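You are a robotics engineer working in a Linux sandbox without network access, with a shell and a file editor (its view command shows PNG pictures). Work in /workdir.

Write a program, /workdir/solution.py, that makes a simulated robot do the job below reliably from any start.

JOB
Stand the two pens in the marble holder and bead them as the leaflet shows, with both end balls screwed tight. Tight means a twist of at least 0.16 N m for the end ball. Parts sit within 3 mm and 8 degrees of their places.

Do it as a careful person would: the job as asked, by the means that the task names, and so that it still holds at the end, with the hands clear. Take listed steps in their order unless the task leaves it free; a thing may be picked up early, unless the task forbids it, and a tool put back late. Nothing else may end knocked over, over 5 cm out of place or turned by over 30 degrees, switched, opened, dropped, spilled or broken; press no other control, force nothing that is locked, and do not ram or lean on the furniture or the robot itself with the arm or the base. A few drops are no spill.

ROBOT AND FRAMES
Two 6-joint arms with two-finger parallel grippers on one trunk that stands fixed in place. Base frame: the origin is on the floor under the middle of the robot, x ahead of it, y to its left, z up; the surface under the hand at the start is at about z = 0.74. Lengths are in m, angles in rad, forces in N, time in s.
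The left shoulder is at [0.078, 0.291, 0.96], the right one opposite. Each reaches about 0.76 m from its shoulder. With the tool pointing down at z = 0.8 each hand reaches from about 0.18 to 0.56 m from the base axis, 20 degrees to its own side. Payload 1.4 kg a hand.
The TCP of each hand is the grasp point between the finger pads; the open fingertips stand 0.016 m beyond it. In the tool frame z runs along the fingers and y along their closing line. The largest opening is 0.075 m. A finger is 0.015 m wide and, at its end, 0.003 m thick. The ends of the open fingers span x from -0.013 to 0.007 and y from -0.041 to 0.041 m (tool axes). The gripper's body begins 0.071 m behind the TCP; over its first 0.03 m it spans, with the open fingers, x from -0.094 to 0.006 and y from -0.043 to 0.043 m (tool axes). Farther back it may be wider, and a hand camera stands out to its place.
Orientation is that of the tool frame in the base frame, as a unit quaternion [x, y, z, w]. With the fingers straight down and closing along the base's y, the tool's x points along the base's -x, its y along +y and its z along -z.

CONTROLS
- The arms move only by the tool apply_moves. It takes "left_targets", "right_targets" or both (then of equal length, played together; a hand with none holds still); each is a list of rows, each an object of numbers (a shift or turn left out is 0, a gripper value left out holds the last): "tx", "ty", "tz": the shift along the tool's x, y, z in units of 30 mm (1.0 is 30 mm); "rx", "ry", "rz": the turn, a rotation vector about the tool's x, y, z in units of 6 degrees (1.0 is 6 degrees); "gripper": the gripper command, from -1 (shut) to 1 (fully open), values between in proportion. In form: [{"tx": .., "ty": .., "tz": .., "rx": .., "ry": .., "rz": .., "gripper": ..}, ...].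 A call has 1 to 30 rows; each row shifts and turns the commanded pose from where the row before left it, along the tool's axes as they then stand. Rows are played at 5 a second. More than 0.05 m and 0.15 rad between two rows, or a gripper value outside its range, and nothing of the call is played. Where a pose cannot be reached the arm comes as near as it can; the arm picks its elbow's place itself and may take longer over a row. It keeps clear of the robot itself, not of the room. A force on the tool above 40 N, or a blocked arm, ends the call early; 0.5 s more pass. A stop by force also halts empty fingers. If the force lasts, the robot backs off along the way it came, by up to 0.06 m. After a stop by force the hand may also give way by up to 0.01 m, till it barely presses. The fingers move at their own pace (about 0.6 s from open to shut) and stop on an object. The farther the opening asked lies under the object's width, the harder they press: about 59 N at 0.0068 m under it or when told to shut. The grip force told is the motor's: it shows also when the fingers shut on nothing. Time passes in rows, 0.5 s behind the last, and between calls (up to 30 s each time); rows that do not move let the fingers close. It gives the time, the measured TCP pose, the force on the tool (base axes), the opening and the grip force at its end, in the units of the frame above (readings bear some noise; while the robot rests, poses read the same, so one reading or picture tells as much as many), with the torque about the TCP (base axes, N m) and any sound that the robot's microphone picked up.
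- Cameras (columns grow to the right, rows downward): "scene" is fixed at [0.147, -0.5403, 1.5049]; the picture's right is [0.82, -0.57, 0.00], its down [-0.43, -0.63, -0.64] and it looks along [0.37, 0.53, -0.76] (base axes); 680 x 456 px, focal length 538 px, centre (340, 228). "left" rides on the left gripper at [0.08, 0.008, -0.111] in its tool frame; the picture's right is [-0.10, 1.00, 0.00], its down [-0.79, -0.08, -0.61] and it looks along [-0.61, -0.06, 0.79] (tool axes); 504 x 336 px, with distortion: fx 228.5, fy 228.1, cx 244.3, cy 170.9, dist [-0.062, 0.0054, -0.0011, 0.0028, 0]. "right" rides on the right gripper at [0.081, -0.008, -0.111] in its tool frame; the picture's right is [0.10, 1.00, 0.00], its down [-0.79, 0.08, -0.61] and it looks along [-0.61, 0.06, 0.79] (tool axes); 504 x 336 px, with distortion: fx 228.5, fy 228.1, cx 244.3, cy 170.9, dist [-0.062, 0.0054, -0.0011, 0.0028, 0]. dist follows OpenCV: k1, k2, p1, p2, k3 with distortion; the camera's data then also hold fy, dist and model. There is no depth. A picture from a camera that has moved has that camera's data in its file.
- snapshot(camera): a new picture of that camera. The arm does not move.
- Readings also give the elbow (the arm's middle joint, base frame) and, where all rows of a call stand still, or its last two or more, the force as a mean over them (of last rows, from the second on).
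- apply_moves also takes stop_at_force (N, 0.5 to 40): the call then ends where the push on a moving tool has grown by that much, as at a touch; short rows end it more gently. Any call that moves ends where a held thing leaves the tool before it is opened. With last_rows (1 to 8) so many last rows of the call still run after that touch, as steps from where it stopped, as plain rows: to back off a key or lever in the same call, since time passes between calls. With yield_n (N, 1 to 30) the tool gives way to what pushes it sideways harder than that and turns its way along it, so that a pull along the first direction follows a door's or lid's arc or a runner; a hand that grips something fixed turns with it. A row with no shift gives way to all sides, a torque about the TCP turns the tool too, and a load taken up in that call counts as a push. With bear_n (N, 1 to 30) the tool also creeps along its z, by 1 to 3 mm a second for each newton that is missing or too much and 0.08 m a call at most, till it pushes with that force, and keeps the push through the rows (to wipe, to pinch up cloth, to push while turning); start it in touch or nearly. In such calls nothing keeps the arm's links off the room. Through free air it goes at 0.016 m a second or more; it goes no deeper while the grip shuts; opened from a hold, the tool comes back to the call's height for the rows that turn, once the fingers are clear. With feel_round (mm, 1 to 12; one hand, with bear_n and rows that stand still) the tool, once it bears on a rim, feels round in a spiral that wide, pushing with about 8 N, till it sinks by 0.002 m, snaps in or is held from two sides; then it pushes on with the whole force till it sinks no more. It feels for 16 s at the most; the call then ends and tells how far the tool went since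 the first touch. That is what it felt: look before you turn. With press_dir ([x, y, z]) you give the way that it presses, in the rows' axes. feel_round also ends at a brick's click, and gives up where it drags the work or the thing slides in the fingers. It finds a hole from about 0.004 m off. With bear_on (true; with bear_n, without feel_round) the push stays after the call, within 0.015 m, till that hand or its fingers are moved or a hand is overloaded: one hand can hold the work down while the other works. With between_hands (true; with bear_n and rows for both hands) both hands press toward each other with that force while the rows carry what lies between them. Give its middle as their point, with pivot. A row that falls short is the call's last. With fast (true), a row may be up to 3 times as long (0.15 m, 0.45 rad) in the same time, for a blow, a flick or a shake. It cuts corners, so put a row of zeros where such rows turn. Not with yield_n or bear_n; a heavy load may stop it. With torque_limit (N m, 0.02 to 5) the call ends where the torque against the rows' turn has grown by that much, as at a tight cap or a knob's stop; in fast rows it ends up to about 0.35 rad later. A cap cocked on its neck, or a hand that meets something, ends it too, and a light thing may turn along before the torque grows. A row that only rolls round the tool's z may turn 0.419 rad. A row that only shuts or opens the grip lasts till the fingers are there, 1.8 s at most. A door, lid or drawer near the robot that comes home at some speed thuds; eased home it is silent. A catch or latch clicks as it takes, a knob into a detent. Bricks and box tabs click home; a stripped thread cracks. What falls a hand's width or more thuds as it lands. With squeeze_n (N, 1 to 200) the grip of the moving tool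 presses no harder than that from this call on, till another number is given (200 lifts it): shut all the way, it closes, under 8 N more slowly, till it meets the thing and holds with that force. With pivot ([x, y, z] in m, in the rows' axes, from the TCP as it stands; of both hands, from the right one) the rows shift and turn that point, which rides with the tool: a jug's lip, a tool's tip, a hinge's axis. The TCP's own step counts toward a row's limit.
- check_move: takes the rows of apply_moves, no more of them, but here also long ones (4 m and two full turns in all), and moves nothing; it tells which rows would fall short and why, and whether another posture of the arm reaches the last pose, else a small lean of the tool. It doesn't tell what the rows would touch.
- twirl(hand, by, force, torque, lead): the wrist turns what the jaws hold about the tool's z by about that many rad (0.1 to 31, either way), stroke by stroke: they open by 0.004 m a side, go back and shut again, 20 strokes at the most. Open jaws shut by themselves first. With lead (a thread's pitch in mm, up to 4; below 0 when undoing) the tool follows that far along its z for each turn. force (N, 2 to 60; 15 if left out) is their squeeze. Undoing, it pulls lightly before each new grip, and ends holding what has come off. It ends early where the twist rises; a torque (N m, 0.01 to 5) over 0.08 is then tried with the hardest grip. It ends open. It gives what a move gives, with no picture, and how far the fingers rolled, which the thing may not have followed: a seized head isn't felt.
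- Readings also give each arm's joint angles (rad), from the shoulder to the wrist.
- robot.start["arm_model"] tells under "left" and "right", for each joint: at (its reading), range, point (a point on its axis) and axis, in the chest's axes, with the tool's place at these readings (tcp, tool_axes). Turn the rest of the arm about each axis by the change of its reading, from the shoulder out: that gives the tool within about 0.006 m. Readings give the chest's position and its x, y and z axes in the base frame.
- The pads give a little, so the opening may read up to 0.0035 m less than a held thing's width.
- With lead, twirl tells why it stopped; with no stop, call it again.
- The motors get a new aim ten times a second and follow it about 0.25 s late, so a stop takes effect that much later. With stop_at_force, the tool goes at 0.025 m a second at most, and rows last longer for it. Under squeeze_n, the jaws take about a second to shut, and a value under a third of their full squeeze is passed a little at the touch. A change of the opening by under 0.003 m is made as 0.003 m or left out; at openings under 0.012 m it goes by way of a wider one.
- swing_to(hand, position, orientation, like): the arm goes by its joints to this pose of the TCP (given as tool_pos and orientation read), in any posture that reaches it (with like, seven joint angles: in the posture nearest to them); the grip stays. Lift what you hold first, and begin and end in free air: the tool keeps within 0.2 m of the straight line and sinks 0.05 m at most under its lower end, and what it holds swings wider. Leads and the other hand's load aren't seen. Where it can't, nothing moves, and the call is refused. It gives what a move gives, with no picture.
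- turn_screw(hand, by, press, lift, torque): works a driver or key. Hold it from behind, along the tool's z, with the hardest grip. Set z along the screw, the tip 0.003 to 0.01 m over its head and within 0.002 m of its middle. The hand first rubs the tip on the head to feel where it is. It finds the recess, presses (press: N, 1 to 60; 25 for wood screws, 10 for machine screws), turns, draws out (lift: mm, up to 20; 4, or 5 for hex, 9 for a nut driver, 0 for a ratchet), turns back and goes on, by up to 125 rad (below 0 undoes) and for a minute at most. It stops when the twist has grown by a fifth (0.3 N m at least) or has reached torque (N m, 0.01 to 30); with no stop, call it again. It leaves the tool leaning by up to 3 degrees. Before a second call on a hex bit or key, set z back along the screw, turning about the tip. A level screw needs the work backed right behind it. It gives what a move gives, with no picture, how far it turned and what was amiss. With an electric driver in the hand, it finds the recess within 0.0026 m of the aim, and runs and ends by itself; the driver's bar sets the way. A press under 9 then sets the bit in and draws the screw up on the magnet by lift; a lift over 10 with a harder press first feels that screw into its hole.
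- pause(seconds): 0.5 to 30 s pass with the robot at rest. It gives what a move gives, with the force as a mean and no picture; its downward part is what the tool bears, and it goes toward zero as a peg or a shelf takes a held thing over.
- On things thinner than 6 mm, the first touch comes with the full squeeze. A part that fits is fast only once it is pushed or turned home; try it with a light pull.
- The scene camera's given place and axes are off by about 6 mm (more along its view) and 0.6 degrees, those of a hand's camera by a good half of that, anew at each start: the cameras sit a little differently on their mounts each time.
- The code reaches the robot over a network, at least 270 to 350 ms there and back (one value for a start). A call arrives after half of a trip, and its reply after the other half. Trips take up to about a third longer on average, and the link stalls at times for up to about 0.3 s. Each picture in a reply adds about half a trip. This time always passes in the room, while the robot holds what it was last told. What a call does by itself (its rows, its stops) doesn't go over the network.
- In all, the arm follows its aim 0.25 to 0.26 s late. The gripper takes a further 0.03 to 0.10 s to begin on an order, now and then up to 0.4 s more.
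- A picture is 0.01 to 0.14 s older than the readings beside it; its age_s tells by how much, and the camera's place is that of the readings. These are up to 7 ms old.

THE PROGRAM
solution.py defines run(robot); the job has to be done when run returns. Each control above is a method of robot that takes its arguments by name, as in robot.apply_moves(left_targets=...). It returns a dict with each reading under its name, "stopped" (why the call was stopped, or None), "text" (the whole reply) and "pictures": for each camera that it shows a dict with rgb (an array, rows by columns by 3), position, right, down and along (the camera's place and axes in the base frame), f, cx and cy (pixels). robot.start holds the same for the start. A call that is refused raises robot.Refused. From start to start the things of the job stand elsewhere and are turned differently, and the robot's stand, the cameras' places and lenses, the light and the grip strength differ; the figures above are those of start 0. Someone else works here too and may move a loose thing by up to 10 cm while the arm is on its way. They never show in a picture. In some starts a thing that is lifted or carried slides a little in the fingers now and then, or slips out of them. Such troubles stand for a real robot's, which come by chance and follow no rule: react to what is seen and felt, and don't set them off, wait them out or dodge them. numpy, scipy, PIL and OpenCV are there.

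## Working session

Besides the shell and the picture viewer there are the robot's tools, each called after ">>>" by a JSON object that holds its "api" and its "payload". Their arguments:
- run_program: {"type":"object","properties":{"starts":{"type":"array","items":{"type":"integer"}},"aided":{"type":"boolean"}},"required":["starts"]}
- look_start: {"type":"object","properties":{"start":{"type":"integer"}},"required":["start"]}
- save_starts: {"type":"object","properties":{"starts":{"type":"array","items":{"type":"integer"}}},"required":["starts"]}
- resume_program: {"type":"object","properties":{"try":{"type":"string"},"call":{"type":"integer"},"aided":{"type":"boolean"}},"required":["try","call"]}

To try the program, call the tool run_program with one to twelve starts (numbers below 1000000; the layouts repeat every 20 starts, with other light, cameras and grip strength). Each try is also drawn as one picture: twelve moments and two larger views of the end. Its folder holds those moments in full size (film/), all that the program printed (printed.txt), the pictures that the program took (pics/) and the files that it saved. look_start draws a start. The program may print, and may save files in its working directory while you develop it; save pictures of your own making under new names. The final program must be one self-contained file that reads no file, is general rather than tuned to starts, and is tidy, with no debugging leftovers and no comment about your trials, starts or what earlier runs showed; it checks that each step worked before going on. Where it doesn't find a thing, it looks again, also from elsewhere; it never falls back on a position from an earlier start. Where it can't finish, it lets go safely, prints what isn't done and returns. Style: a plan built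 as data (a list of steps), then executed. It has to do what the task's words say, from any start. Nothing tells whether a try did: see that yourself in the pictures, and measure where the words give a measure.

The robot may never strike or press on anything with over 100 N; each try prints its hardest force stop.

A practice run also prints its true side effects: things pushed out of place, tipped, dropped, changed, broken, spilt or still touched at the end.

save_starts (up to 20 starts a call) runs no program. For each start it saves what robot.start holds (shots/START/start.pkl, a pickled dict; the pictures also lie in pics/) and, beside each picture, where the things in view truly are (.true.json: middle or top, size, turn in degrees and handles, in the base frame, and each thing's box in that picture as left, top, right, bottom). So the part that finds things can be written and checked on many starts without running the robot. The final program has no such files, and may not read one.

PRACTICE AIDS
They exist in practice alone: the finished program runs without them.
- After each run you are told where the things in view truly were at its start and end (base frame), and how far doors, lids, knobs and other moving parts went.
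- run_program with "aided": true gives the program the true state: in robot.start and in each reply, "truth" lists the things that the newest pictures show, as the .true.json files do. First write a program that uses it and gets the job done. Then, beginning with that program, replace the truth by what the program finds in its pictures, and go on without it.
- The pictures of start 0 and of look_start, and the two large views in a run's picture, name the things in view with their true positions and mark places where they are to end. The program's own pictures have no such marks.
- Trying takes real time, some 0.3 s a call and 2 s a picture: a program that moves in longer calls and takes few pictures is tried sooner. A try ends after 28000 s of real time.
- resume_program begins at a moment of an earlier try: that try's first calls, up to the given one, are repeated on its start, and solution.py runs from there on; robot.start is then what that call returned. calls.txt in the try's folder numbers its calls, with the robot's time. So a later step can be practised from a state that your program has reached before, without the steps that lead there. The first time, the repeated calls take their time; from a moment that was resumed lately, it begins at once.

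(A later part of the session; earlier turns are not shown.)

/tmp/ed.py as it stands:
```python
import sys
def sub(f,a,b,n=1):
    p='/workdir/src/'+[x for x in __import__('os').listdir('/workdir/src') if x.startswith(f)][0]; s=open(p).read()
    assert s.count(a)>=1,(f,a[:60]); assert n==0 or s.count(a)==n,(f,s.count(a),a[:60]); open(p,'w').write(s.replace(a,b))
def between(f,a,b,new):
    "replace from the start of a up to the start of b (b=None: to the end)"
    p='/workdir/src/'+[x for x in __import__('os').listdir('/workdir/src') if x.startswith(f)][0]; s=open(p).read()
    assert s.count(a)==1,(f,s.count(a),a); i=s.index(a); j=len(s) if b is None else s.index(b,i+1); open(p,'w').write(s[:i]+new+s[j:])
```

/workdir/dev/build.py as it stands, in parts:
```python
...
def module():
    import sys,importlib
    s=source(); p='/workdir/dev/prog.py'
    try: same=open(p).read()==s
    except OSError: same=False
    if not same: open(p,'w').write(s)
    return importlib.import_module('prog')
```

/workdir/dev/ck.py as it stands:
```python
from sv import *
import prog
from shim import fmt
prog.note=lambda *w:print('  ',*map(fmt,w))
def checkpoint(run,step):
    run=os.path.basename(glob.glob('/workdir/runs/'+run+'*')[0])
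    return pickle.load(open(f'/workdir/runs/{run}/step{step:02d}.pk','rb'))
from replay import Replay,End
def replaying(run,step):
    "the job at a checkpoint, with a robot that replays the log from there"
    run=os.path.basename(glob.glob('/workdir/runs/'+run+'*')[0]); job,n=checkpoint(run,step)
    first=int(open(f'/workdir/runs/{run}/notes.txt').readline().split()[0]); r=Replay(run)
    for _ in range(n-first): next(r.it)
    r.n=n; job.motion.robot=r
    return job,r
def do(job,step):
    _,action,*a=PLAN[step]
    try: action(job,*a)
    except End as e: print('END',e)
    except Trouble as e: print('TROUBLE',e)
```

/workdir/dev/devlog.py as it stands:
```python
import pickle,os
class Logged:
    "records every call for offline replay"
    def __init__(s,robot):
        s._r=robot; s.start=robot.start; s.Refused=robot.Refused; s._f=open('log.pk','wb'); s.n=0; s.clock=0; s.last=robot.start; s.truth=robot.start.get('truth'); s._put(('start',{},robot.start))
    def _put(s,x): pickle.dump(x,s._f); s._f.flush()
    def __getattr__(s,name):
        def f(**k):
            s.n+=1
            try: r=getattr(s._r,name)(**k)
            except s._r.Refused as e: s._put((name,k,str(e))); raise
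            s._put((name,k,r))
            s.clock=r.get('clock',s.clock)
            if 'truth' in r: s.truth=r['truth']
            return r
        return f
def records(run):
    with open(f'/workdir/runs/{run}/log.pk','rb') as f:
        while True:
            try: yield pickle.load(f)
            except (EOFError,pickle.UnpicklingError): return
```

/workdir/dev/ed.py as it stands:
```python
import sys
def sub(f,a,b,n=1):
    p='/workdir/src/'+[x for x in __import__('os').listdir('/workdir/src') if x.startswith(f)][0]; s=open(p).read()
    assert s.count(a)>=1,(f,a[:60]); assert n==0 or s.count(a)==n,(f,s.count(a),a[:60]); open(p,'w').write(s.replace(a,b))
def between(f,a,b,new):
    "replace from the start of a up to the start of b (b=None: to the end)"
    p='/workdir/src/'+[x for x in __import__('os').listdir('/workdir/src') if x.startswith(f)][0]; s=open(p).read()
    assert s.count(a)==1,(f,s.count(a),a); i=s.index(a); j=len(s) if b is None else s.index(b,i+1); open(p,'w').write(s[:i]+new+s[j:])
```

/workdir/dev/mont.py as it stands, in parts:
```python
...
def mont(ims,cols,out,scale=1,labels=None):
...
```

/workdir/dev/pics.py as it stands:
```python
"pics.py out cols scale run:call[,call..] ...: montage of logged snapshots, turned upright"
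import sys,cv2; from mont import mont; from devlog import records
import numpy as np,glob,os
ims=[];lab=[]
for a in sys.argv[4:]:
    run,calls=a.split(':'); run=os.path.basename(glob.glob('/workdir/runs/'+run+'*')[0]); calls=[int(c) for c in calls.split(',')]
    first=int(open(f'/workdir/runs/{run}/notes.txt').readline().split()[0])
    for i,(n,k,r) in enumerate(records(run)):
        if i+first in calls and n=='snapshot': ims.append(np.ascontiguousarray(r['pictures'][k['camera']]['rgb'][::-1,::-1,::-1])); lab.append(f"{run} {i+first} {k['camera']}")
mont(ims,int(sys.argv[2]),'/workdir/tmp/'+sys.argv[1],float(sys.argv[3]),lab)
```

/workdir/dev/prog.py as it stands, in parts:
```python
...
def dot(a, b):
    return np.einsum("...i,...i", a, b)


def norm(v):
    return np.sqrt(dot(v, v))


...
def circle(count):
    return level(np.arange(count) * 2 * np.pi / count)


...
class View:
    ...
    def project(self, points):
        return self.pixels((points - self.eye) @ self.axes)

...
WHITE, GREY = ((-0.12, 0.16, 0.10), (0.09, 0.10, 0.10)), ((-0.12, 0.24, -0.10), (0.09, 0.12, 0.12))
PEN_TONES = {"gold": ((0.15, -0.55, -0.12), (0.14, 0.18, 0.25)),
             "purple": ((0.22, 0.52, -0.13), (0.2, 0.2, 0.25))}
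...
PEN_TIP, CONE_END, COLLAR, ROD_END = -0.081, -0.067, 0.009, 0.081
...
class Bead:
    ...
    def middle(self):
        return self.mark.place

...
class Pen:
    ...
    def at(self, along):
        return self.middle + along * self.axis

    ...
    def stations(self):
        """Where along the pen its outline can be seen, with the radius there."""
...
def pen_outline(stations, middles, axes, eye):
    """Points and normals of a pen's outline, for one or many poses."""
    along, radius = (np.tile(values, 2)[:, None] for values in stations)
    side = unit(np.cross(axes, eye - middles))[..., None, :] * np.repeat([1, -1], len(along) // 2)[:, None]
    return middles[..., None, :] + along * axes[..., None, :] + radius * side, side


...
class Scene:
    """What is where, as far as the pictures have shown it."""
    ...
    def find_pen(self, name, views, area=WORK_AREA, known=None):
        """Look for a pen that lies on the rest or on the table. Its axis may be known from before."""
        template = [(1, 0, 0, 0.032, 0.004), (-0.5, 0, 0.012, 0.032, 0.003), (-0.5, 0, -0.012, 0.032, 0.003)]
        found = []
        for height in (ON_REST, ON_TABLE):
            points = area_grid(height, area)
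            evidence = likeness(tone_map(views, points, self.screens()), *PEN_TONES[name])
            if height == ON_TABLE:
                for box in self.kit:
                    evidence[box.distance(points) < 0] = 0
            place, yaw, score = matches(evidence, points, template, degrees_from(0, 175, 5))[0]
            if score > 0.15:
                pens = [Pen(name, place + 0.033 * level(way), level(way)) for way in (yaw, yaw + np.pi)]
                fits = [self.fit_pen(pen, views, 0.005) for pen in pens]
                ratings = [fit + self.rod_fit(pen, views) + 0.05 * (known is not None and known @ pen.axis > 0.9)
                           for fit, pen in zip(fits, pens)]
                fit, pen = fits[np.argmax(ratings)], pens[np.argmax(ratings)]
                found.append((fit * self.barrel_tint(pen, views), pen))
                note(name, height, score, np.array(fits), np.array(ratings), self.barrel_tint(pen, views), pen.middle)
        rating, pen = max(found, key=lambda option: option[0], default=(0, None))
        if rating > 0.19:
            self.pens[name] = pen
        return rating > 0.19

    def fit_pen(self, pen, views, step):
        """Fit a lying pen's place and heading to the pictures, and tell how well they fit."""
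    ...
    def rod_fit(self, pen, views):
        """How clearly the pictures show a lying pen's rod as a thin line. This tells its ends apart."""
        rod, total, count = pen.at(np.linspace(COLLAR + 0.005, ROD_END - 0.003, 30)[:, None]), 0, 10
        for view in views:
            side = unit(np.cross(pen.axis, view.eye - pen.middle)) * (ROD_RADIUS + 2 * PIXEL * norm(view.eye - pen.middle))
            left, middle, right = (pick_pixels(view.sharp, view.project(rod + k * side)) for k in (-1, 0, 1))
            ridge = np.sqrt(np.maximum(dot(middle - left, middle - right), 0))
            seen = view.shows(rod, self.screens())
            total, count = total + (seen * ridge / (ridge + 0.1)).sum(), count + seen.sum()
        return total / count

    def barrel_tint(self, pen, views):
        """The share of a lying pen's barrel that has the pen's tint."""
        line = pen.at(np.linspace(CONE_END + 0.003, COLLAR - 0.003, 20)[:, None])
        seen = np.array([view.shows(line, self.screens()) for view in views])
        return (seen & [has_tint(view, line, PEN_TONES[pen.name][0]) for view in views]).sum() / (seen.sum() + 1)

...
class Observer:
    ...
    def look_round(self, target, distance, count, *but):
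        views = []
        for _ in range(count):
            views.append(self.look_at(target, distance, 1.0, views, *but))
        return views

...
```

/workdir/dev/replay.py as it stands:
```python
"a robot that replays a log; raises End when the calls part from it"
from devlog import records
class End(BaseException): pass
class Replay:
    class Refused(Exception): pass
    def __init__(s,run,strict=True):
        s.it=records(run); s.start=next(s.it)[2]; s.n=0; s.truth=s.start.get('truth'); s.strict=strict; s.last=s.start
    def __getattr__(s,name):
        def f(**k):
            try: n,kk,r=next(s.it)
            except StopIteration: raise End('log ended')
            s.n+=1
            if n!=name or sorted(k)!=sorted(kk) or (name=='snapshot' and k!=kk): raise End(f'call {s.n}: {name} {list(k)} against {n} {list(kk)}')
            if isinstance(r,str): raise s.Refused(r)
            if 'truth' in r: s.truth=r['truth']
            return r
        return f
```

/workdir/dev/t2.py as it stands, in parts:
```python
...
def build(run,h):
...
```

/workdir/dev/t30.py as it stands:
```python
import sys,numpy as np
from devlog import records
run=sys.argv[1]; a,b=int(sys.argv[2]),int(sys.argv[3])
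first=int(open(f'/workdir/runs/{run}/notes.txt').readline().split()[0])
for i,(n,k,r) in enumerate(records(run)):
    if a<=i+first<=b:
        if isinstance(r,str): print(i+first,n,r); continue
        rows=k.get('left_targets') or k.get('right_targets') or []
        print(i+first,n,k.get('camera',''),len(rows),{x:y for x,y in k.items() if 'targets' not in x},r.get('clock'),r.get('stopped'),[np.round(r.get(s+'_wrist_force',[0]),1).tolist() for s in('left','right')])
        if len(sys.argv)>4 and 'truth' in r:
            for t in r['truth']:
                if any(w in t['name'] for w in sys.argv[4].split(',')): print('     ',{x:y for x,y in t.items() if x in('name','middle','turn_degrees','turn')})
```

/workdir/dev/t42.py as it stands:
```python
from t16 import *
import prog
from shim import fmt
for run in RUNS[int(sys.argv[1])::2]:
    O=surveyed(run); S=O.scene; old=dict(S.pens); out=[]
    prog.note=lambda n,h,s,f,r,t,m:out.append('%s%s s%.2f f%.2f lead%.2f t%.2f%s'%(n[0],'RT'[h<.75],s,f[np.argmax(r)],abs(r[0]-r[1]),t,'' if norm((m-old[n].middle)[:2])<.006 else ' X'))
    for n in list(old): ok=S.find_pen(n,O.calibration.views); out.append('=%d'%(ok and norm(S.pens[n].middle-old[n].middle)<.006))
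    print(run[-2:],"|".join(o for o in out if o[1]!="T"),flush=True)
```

View /workdir/tmp/a.png

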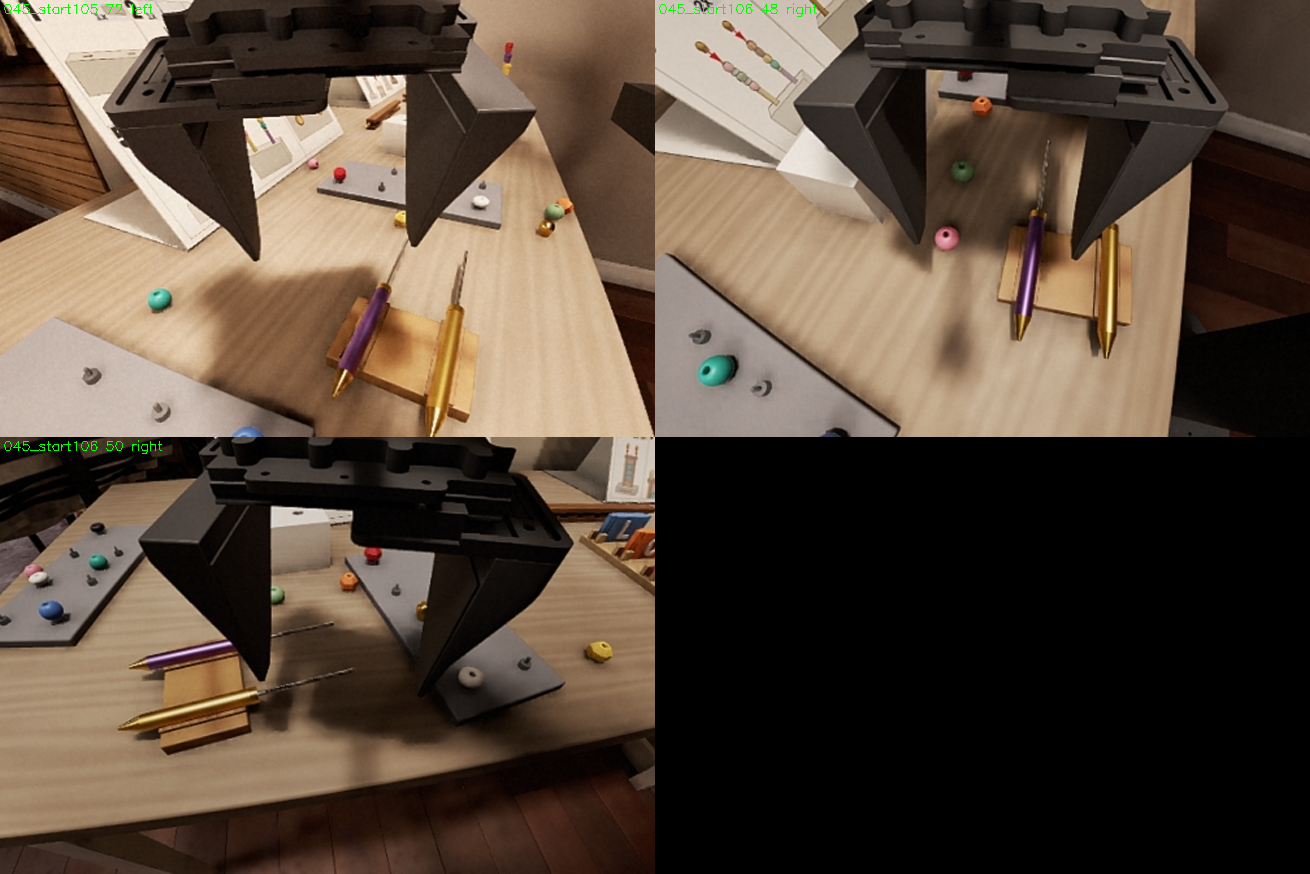

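```bash
cd /workdir/dev; python3 - <<'EOF'
from ed import *
sub('p4','ridge = np.sqrt(np.maximum(dot(middle - left, middle - right), 0))','ridge = np.maximum(np.minimum(norm(middle - left), norm(middle - right)) - 0.7 * norm(left - right), 0)')
EOF
python3 -c "import build; build.module()"; (timeout 570 python3 t42.py 0 > /tmp/o0 2>&1 &); timeout 570 python3 t42.py 1 > /tmp/o1 2>&1; sleep 10; cat /tmp/o0 /tmp/o1 | sort | sed 's/ s0\...//g; s/ t0\...//g' | paste - -
cat > t43.py <<'EOF'
"find_pen on the close looks of a stand step, without a prior"
from ck import *
import prog
for run in sys.argv[1:]:
  for step,name in((3,'gold'),(4,'purple')):
    job,r=replaying(run,step); job.scene.keep_out=[]; old=job.scene.pens[name]; out=[]
    prog.note=lambda *a:None
    try: views=job.look_round(old.at(-.02),.22,2)
    except End: continue
    prog.note=lambda n,h,s,f,r,t,m:out.append('%s%s s%.2f f%.2f lead%.2f t%.2f%s'%(n[0],'RT'[h<.75],s,f[np.argmax(r)],abs(r[0]-r[1]),t,'' if norm((m-old.middle)[:2])<.008 else ' X'))
    job.scene.find_pen(name,views,old.at(-.02)[:2]+np.array([[-.08],[.08]])); print(run,out)
EOF
python3 t43.py 045_start100 045_start101 045_start105 045_start106 045_start111 045_start118
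```

```text
40 gR f0.40 lead0.22|=1|pR f0.44 lead0.28|=1	41 gR f0.46 lead0.20|=1|pR f0.51 lead0.38|=1
42 gR f0.47 lead0.35|=1|pR f0.52 lead0.37|=1	43 gR f0.39 lead0.31|=1|pR f0.45 lead0.30|=1
44 gR f0.44 lead0.24|=1|pR f0.45 lead0.27|=1	45 gR f0.34 lead0.18|=1|pR f0.39 lead0.10 X|=0
46 gR f0.37 lead0.17|=1|pR f0.41 lead0.17|=1	47 gR f0.43 lead0.42|=1|pR f0.46 lead0.24|=1
48 gR f0.33 lead0.10|=1|pR f0.39 lead0.18|=1	49 gR f0.45 lead0.35|=1|pR f0.45 lead0.20|=1
50 gR f0.43 lead0.17|=1|pR f0.50 lead0.34|=1	51 gR f0.43 lead0.15|=1|pR f0.45 lead0.28|=1
52 gR f0.44 lead0.26|=1|pR f0.46 lead0.30|=1	53 gR f0.49 lead0.09|=1|pR f0.45 lead0.32|=1
54 gR f0.44 lead0.13|=1|pR f0.42 lead0.14|=1	55 gR f0.42 lead0.20|=1|pR f0.52 lead0.26|=1
56 gR f0.40 lead0.22|=1|pR f0.44 lead0.17|=1	57 gR f0.42 lead0.36|=1|pR f0.49 lead0.32|=1
58 gR f0.42 lead0.41|=1|pR f0.49 lead0.32|=1	59 gR f0.42 lead0.33|=1|pR f0.48 lead0.39|=1
045_start100 ['gR s0.50 f0.51 lead0.07 t0.98']
045_start100 ['pR s0.58 f0.53 lead0.02 t0.93 X', 'pT s0.23 f0.42 lead0.24 t0.48 X']
045_start101 ['gR s0.36 f0.52 lead0.14 t0.98']
045_start101 []
045_start105 ['gR s0.31 f0.43 lead0.26 t0.54', 'gT s0.15 f0.35 lead0.27 t0.46 X']
045_start105 ['pR s0.36 f0.55 lead0.57 t0.94 X', 'pT s0.45 f0.44 lead0.12 t0.65 X']
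045_start106 ['gR s0.23 f0.42 lead0.20 t0.61 X']
045_start106 ['pR s0.44 f0.57 lead0.20 t0.93', 'pT s0.16 f0.37 lead0.12 t0.56 X']
045_start111 ['gR s0.34 f0.60 lead0.59 t0.76']
045_start111 ['pR s0.40 f0.59 lead0.60 t0.93']
045_start118 ['gR s0.34 f0.58 lead0.39 t0.95 X', 'gT s0.19 f0.57 lead0.34 t0.97 X']
045_start118 ['pR s0.47 f0.59 lead0.41 t0.90']
```

```bash
cd /workdir/dev; cat > t44.py <<'EOF'
from ck import *
import prog
ims=[];labs=[]
for a in sys.argv[1:]:
    run,step=a.split(':'); step=int(step); name=['gold','purple'][step-3]
    job,r=replaying(run,step); job.scene.keep_out=[]; old=job.scene.pens[name]; prog.note=lambda *a:None
    views=job.look_round(old.at(-.02),.22,2); pens=[]; fp=Scene.fit_pen
    def f(S,pen,v,s): x=fp(S,pen,v,s); pens.append((pen,x,S.rod_fit(pen,v))); return x
    Scene.fit_pen=f; job.scene.find_pen(name,views,old.at(-.02)[:2]+np.array([[-.08],[.08]])); Scene.fit_pen=fp
    print(a,old.middle*1e3,[(p.middle[:2]*1e3,round(x,2),round(y,2)) for p,x,y in pens[:2]])
    for v in views:
        S=3; c=v.project(old.at(-.03)); M=np.array([[-S,0,S*(100+c[0])],[0,-S,S*(70+c[1])]],np.float32); im=cv2.warpAffine(v.rgb[...,::-1],M,(200*S,140*S),flags=cv2.INTER_CUBIC)
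        for (p,_,_),col in zip(pens,[(0,255,0),(255,255,0)]):
            for q in v.project(pen_outline(p.stations(),p.middle,p.axis,v.eye)[0][::3]): cv2.circle(im,tuple((16*(M@[*q,1])).astype(int).tolist()),12,col,-1,cv2.LINE_AA,4)
        ims.append(im); labs.append(a)
mont(ims,2,'/workdir/tmp/a.png',1,labs)
EOF
python3 t44.py 045_start100:3 045_start100:4 045_start118:3
```

```text
045_start100:3 [332.59 -57.42 758.  ] [(array([329.36,   2.14]), np.float64(0.4), np.float64(0.11)), (array([332.84, -56.42]), np.float64(0.51), np.float64(0.07))]
045_start100:4 [386.91 -54.38 758.  ] [(array([383.01,   5.96]), np.float64(0.53), np.float64(0.13)), (array([387.  , -54.98]), np.float64(0.55), np.float64(0.09))]
045_start118:3 [334.99  -7.38 758.  ] [(array([342.8 ,  18.28]), np.float64(0.46), np.float64(0.22)), (array([329.93, -32.21]), np.float64(0.58), np.float64(0.48))]
```

View /workdir/tmp/a.png

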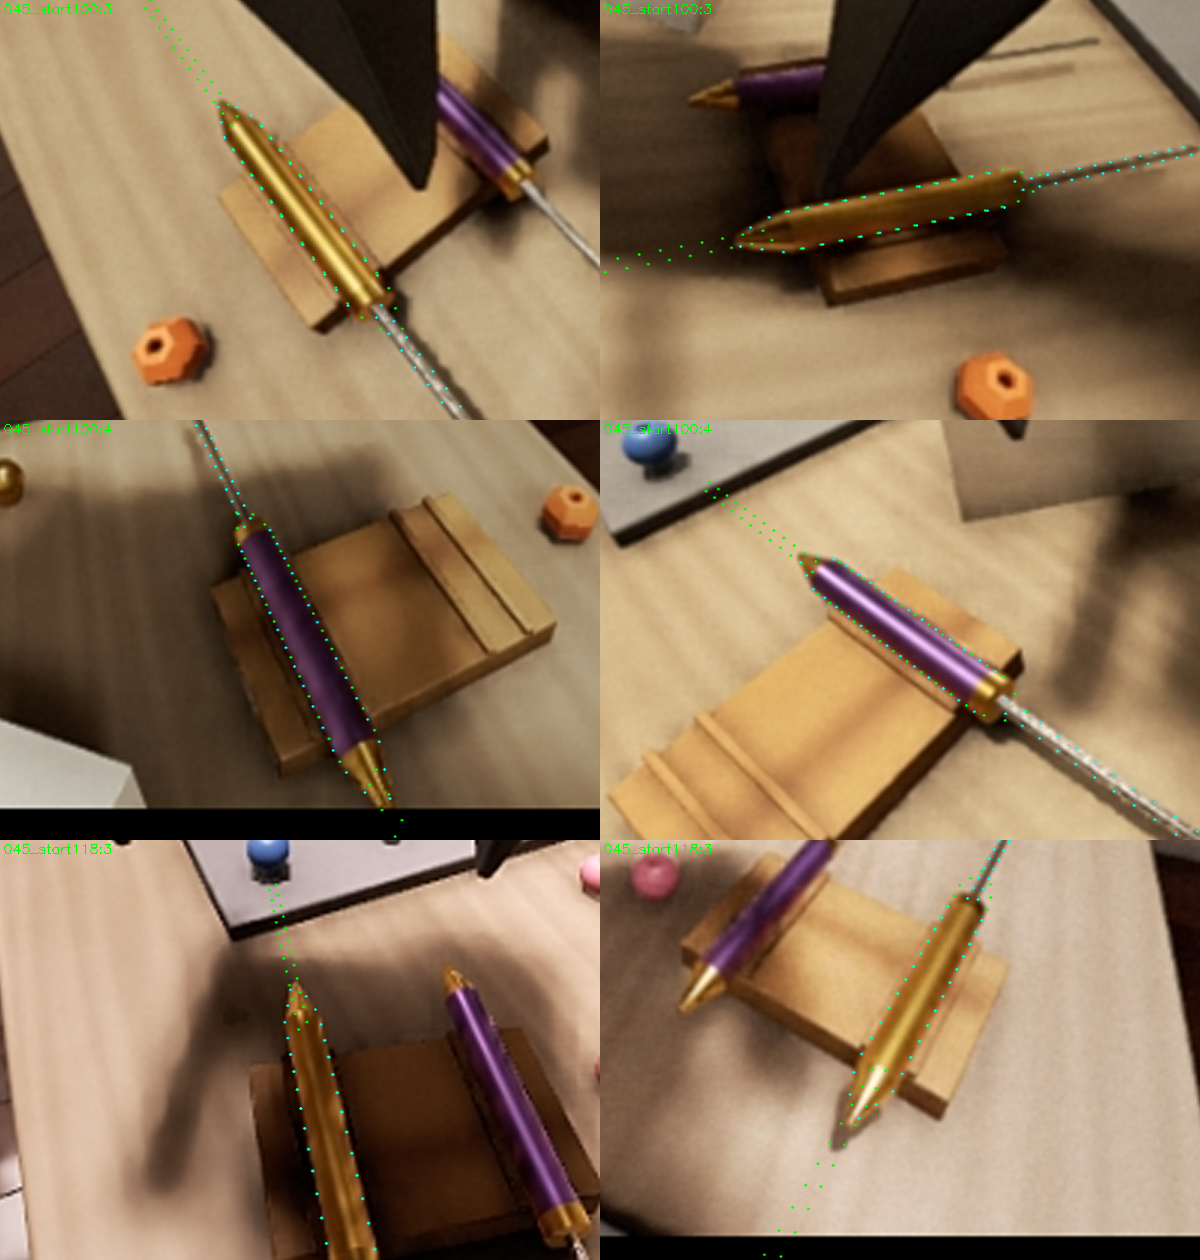

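```bash
cd /workdir/dev; python3 - <<'EOF'
from ed import *
sub('p4','ridge = np.maximum(np.minimum(norm(middle - left), norm(middle - right)) - 0.7 * norm(left - right), 0)','ridge = np.maximum(np.minimum((middle - left) @ STEEL, (middle - right) @ STEEL) - 0.01, 0)')
sub('p4','ridge / (ridge + 0.1)','ridge / (ridge + 0.04)')
sub('p4','np.linspace(COLLAR + 0.005, ROD_END - 0.003, 30)','np.linspace(COLLAR + 0.018, ROD_END - 0.003, 30)')
sub('p4','as a thin line. This','as a thin grey line. This')
sub('p4','PEN_TONES = {','STEEL = np.array([-0.5, 0.87, 0.0])\nPEN_TONES = {')
EOF
python3 -c "import build; build.module()"; (timeout 570 python3 t42.py 0 > /tmp/o0 2>&1 &); timeout 570 python3 t42.py 1 > /tmp/o1 2>&1; sleep 10; cat /tmp/o0 /tmp/o1 | sort | sed 's/ s0\...//g; s/ t0\...//g;s/ f0\...//g' | paste - - - ; python3 t43.py 045_start100 045_start101 045_start105 045_start106 045_start111 045_start118
```

```text
40 gR lead0.14|=1|pR lead0.26|=1	41 gR lead0.32|=1|pR lead0.24|=1	42 gR lead0.46|=1|pR lead0.53|=1
43 gR lead0.25|=1|pR lead0.31|=1	44 gR lead0.44|=1|pR lead0.33|=1	45 gR lead0.29|=1|pR lead0.34 X|=0
46 gR lead0.28|=1|pR lead0.28|=1	47 gR lead0.28|=1|pR lead0.30|=1	48 gR lead0.28|=1|pR lead0.36|=1
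49 gR lead0.49|=1|pR lead0.38|=1	50 gR lead0.17|=1|pR lead0.19|=1	51 gR lead0.18|=1|pR lead0.25|=1
52 gR lead0.29|=1|pR lead0.25|=1	53 gR lead0.42|=1|pR lead0.31|=1	54 gR lead0.28|=1|pR lead0.19|=1
55 gR lead0.24|=1|pR lead0.31|=1	56 gR lead0.32|=1|pR lead0.16|=1	57 gR lead0.31|=1|pR lead0.20|=1
58 gR lead0.33|=1|pR lead0.33|=1	59 gR lead0.23|=1|pR lead0.25|=1	
045_start100 ['gR s0.50 f0.51 lead0.38 t0.98']
045_start100 ['pR s0.58 f0.55 lead0.31 t0.88', 'pT s0.23 f0.42 lead0.10 t0.48 X']
045_start101 ['gR s0.36 f0.52 lead0.12 t0.98']
045_start101 []
045_start105 ['gR s0.31 f0.43 lead0.35 t0.54', 'gT s0.15 f0.35 lead0.28 t0.46 X']
045_start105 ['pR s0.36 f0.55 lead0.16 t0.94 X', 'pT s0.45 f0.44 lead0.05 t0.65 X']
045_start106 ['gR s0.23 f0.42 lead0.39 t0.61 X']
045_start106 ['pR s0.44 f0.57 lead0.40 t0.93', 'pT s0.16 f0.37 lead0.15 t0.56 X']
045_start111 ['gR s0.34 f0.60 lead0.12 t0.76']
045_start111 ['pR s0.40 f0.59 lead0.27 t0.93']
045_start118 ['gR s0.34 f0.58 lead0.11 t0.95 X', 'gT s0.19 f0.45 lead0.08 t0.91']
045_start118 ['pR s0.47 f0.59 lead0.23 t0.90']
```

```bash
cd /workdir/dev; python3 - <<'EOF'
from ed import *
sub('p4','''                fit, pen = fits[np.argmax(ratings)], pens[np.argmax(ratings)]
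                found.append((fit * self.barrel_tint(pen, views), pen))''','''                pen = pens[np.argmax(ratings)]
                found.append((self.fit_pen(pen, views, 0.005) * self.barrel_tint(pen, views), pen))''')
EOF
sed -i "s/'' if norm((m-old.middle)\[:2\])<.008 else ' X'/str(m[:2]*1e3)/" t43.py; python3 t43.py 045_start105 045_start106 045_start118; grep -n "PRINT Trouble: the part" -B1 ../runs/045_start1{05,11,18}/notes.txt | cut -c1-120 | grep PRINT; python3 pics.py a.png 3 1 045_start111:281,283,603,605 045_start118:54,56
```

```text
045_start105 ['gR s0.31 f0.43 lead0.35 t0.54[368.21  88.1 ]', 'gT s0.15 f0.35 lead0.28 t0.45[372.87 142.02]']
045_start105 ['pR s0.36 f0.55 lead0.16 t0.94[421.52  87.6 ]', 'pT s0.45 f0.44 lead0.05 t0.65[430.78  86.56]']
045_start106 ['gR s0.23 f0.42 lead0.39 t0.87[370.36  16.64]']
045_start106 ['pR s0.44 f0.57 lead0.40 t0.93[426.09  24.08]', 'pT s0.16 f0.37 lead0.15 t0.61[415.25  81.03]']
045_start118 ['gR s0.34 f0.58 lead0.11 t0.95[329.94 -32.17]', 'gT s0.19 f0.45 lead0.08 t0.91[338.94  -4.34]']
045_start118 ['pR s0.47 f0.59 lead0.23 t0.90[381.37 -44.54]']
../runs/045_start105/notes.txt:265:633 1252 PRINT Trouble: the part is no longer where it was.
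../runs/045_start111/notes.txt:171:283 495 PRINT Trouble: the part is no longer where it was.
../runs/045_start111/notes.txt:361:605 1045 PRINT Trouble: the part is no longer where it was.
../runs/045_start118/notes.txt:26:56 125 PRINT Trouble: the part is no longer where it was.
../runs/045_start118/notes.txt:31:73 160 PRINT Trouble: the part is no longer where it was.
```

View /workdir/tmp/a.png

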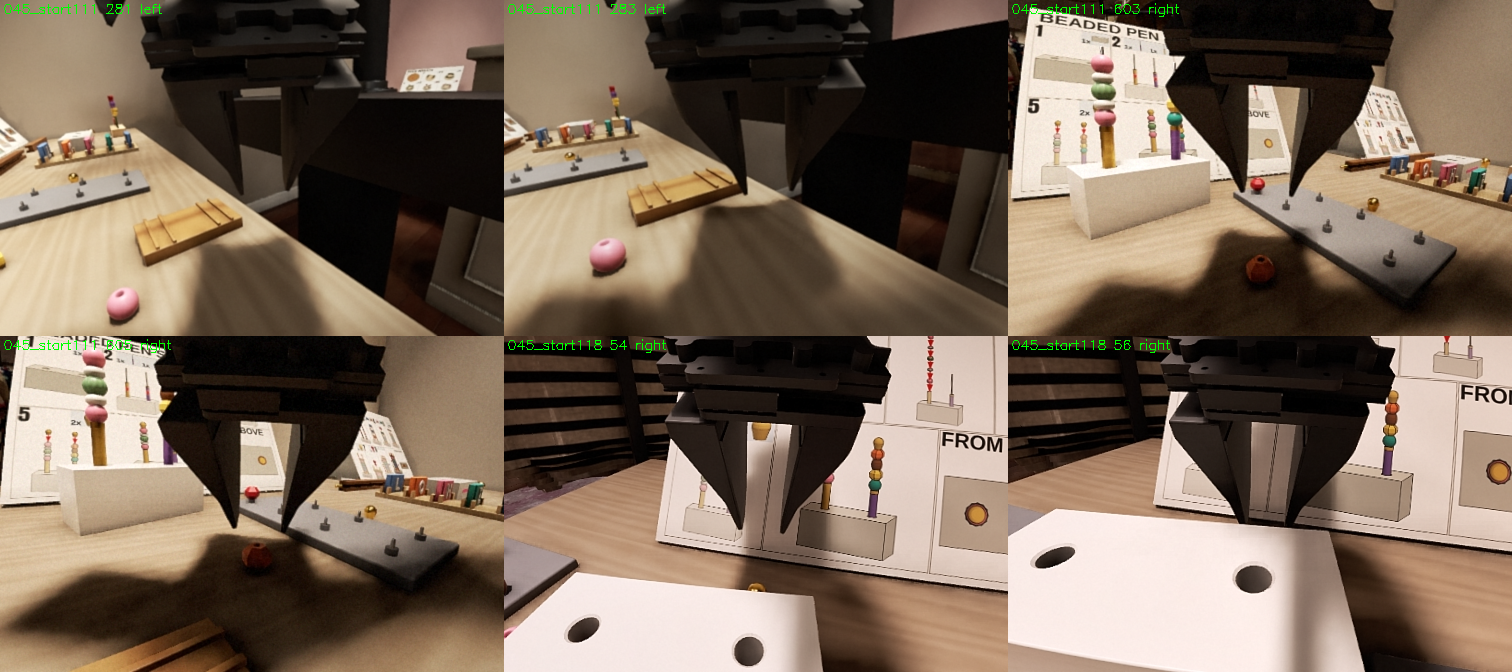

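```bash
cd /workdir/dev; cat > tt.py <<'EOF'
"tt.py run a b name x y: where things of that name near x y truly were, whenever that changed"
import sys,numpy as np,glob,os
from devlog import records
run=os.path.basename(glob.glob('/workdir/runs/'+sys.argv[1]+'*')[0]); a,b=int(sys.argv[2]),int(sys.argv[3]); name=sys.argv[4]; p=np.array([float(x) for x in sys.argv[5:7]])
first=int(open(f'/workdir/runs/{run}/notes.txt').readline().split()[0]); last=None
for i,(n,k,r) in enumerate(records(run)):
    if a<=i+first<=b and not isinstance(r,str):
        T=[t for t in r.get('truth',[]) if name in t['name']]
        if not T: continue
        t=min(T,key=lambda t:np.hypot(*(np.array(t['centre'][:2])-p)))
        if np.hypot(*(np.array(t['centre'][:2])-p))<float(sys.argv[7] if len(sys.argv)>7 else .12):
            now=np.r_[np.array(t['centre'])*1e3,t['tilt']/2]
            if last is None or np.abs(now-last).max()>1.5: print(i+first,r.get('clock'),t['centre'],'tilt',t['tilt'],(r.get('stopped') or '')[:60]); last=now; p=np.array(t['centre'][:2])
EOF
awk '$1>=140 && $1<=270' ../runs/045_start105/notes.txt | grep -v "bead \|rod \|tints\|line up\|before" | cut -c1-110; python3 tt.py 045_start105 140 700 "round bead" 0.47 0.251 0.2| head -30
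```

```text
142 286 held pen [-0.005 -0.014 1] 0.444
146 290 track [-0.8 -0.8 -14.4] 0.41
146 290 pen right 0.475 0.623
148 294 stopped stopped in row 2 (left hand): the force on the tool changed by as much as was asked; the comma
148 294 inserted 50.2 [4.4 -4.5 -1.1]
154 299 track [-0.8 -1 -17.6] 0.407
154 299 pen right -0.154 0.627
158 304 stopped stopped in row 3 (left hand): the force on the tool changed by as much as was asked; the comma
158 304 inserted 50.5 [3 -3.6 -1]
163 309 track [-0.7 -1.1 -20.3] 0.411
163 309 pen right -0.139 0.625
165 313 stopped stopped in row 4 (left hand): the force on the tool changed by as much as was asked; the comma
165 313 inserted 36.6 [-2.8 4.1 0.5]
169 316 track [-0.7 -1.2 -18.1] 0.412
169 316 pen right 0.0648 0.626
171 322 stopped stopped in row 8 (left hand): the force on the tool changed by as much as was asked; the comma
171 322 inserted 4.63 [1.8 -3.1 -1.2]
174 326 confirm right [1]
174 326 CHECKPOINT 5 cpu 39
174 326 STEP thread gold pink round 0
183 355 examined pink round [0.61 -0.143 0.749] [-0.958 0.27 0.099] -0.0785 4
196 377 picked pink round right [1.6 -0 11.4] 15.9
200 391 stopped stopped in row 2 (right hand): the force on the tool changed by as much as was asked; the comm
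216 420 examined pink round [0.463 0.253 0.758] [0 0 1] 0.146 2
224 439 stopped stopped in row 3 (right hand): the force on the tool changed by as much as was asked; the comm
224 439 PRINT Trouble: the fingers met something on the way down.
224 439 STEP thread gold pink round 0
229 449 track [1.1 1.1 -3.6] 0.499
234 460 examined pink round [0.462 0.253 0.758] [0 0 1] 0.131 2
242 480 stopped stopped in row 4 (right hand): the force on the tool changed by as much as was asked; the comm
247 487 picked pink round right [2.2 -0 12.6] 16.1
247 487 watched 0.0229 1.74e-19 70 4
265 515 lowered 1.62 [-0.1 0.8 2.5] [-0 0.6 -34.4]
269 519 confirm left [1 1]
269 519 CHECKPOINT 6 cpu 44
269 519 STEP thread gold white disc 1
140 283.4 [0.47, 0.251, 0.758] tilt 0 
244 482.3 [0.472, 0.252, 0.758] tilt 0 
246 485.5 [0.47, 0.25, 0.77] tilt 1 
247 486.9 [0.471, 0.252, 0.819] tilt 0 
248 493.6 [0.596, 0.155, 0.748] tilt 0 
688 1353.8 [0.595, 0.155, 0.761] tilt 0 
689 1355.3 [0.597, 0.155, 0.807] tilt 0 
```

```bash
cd /workdir/dev; awk '$1>=500 && $1<=660' ../runs/045_start105/notes.txt | grep -v "bead \|rod \|tints\|line up\|before" | cut -c1-110; python3 - <<'EOF'
from devlog import records
print([(i,k['camera']) for i,(n,k,r) in enumerate(records('045_start105')) if n=='snapshot' and (205<i<240 or 580<i<640)])
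EOF
```

```text
501 973 beads [('pink round', [15.2, 28.9, 31.8])]
514 1008 stopped None
521 1027 beads [('pink round', [23.2, 23.4, 26.7])]
527 1039 beads [('pink round', [25.4, 81.7])]
535 1062 beads [('pink round', [5.9, 43.1, 43.1])]
543 1080 examined pink round [0.345 -0.011 0.748] [0.08 -0.975 0.209] -0.114 4
558 1102 picked pink round right [1.3 0 11] 15.9
561 1111 stopped stopped in row 5 (right hand): the force on the tool changed by as much as was asked; the com
578 1142 beads [('pink round', [1.8, 18.6, 23.5])]
583 1156 examined pink round [0.341 -0.003 0.748] [0 0 1] 0.143 2
598 1180 width 0
599 1181 PRINT Trouble: the right hand does not hold the pink round.
599 1181 STEP thread gold pink round 4
603 1187 track [0.6 -0.1 10.2] 0.423
610 1204 beads [('pink round', [2.5, 17.6, 22.4])]
622 1230 beads [('pink round', [3.1, 20.4, 22.1])]
626 1238 examined pink round [0.413 0.004 0.748] [0 0 1] 0.117 2
633 1252 PRINT Trouble: the part is no longer where it was.
633 1252 STEP thread gold pink round 4
638 1263 track [0.3 -1.3 -3.1] 0.476
643 1277 examined pink round [0.413 0.005 0.748] [0 0 1] 0.148 2
656 1301 picked pink round right [-0.5 0 11.4] 15.9
656 1301 watched 0.336 0.000267 30.1 4
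[(206, 'right'), (208, 'right'), (210, 'right'), (214, 'left'), (216, 'left'), (221, 'right'), (223, 'right'), (229, 'right'), (232, 'left'), (234, 'left'), (239, 'right'), (583, 'right'), (587, 'right'), (589, 'right'), (603, 'right'), (605, 'right'), (607, 'right'), (610, 'left'), (612, 'left'), (615, 'right'), (617, 'right'), (620, 'left'), (622, 'left'), (624, 'left'), (626, 'left'), (631, 'right'), (633, 'right'), (638, 'right')]
```

```bash
cd /workdir/dev; python3 tt.py 045_start105 185 200 "round bead" 0.616 -0.143 0.4| head; python3 tt.py 045_start105 200 215 "round bead" 0.35 0 0.1 | head -12;  python3 tt.py 045_start105 543 660 "round bead" 0.35 0 0.1| head -30; python3 t30.py 045_start105 583 599 | cut -c1-150; python3 pics.py a.png 3 1 045_start105:206,208,587,589,631,633
```

```text
185 362.8 [0.616, -0.143, 0.748] tilt 75 
195 375.4 [0.616, -0.143, 0.761] tilt 75 
196 376.9 [0.616, -0.143, 0.808] tilt 75 
197 383.8 [0.414, -0.028, 0.805] tilt 19 
198 387.1 [0.348, 0.003, 0.809] tilt 9 
199 389.3 [0.347, 0.0, 0.757] tilt 9 
200 390.7 [0.347, 0.0, 0.756] tilt 10 stopped in row 2 (right hand): the force on the tool changed
201 391.9 [0.35, -0.007, 0.749] tilt 44 
543 None [0.351, -0.012, 0.749] tilt 74 
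555 1097.0 [0.353, -0.011, 0.749] tilt 74 
557 1100.2 [0.353, -0.011, 0.763] tilt 74 
558 1101.6 [0.351, -0.013, 0.807] tilt 74 
559 1107.1 [0.351, -0.002, 0.81] tilt 9 
560 1109.3 [0.349, -0.001, 0.759] tilt 10 
561 1111.2 [0.349, -0.001, 0.752] tilt 10 stopped in row 5 (right hand): the force on the tool changed
562 1112.6 [0.349, -0.003, 0.748] tilt 0 
588 1166.7 [0.42, 0.003, 0.748] tilt 0 
655 1299.7 [0.42, 0.002, 0.759] tilt 0 
656 1301.2 [0.42, 0.002, 0.808] tilt 0 
583 snapshot right 0 {'camera': 'right'} None None [[0], [0]]
584 apply_moves  19 {} 1161.5 None [[0.1, -0.3, -0.6], [-1.6, -2.5, 0.0]]
585 apply_moves  1 {'squeeze_n': 200} 1163.0 None [[-0.4, -0.1, 0.0], [-0.6, -1.0, 0.0]]
586 apply_moves  1 {} 1164.0 None [[1.3, 0.7, 0.2], [-2.2, -2.3, -1.7]]
587 snapshot right 0 {'camera': 'right'} None None [[0], [0]]
588 apply_moves  6 {} 1166.7 None [[1.2, -0.5, 1.1], [0.1, -0.7, 1.2]]
589 snapshot right 0 {'camera': 'right'} None None [[0], [0]]
590 apply_moves  1 {} 1168.3 None [[-0.5, -0.9, 0.6], [-0.1, 0.6, 0.5]]
591 apply_moves  4 {'stop_at_force': 12} 1170.1 None [[0.2, -0.3, 0.3], [-2.8, -2.2, 0.4]]
592 apply_moves  1 {} 1171.4 None [[0.0, -0.6, 0.4], [-3.5, -4.1, 2.0]]
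593 apply_moves  1 {} 1172.4 None [[0.8, 0.1, 0.6], [-2.5, -2.7, 0.5]]
594 apply_moves  1 {} 1173.6 None [[-0.1, -0.7, -0.2], [1.9, 1.9, -0.7]]
595 apply_moves  1 {'squeeze_n': 25} 1175.7 None [[0.2, -0.5, 1.6], [-0.2, 0.0, 0.0]]
596 apply_moves  1 {'squeeze_n': 200} 1176.8 None [[0.6, 0.0, -0.2], [0.2, 0.3, -0.7]]
597 apply_moves  3 {'stop_at_force': 25} 1178.3 None [[-0.5, 0.2, 0.7], [2.3, 1.7, -0.8]]
598 apply_moves  3 {} 1179.8 None [[-0.4, 0.1, 0.8], [0.5, 0.8, -1.8]]
599 apply_moves  1 {'squeeze_n': 200} 1181.1 None [[0.2, -0.2, -0.3], [3.3, 3.7, -0.6]]
```

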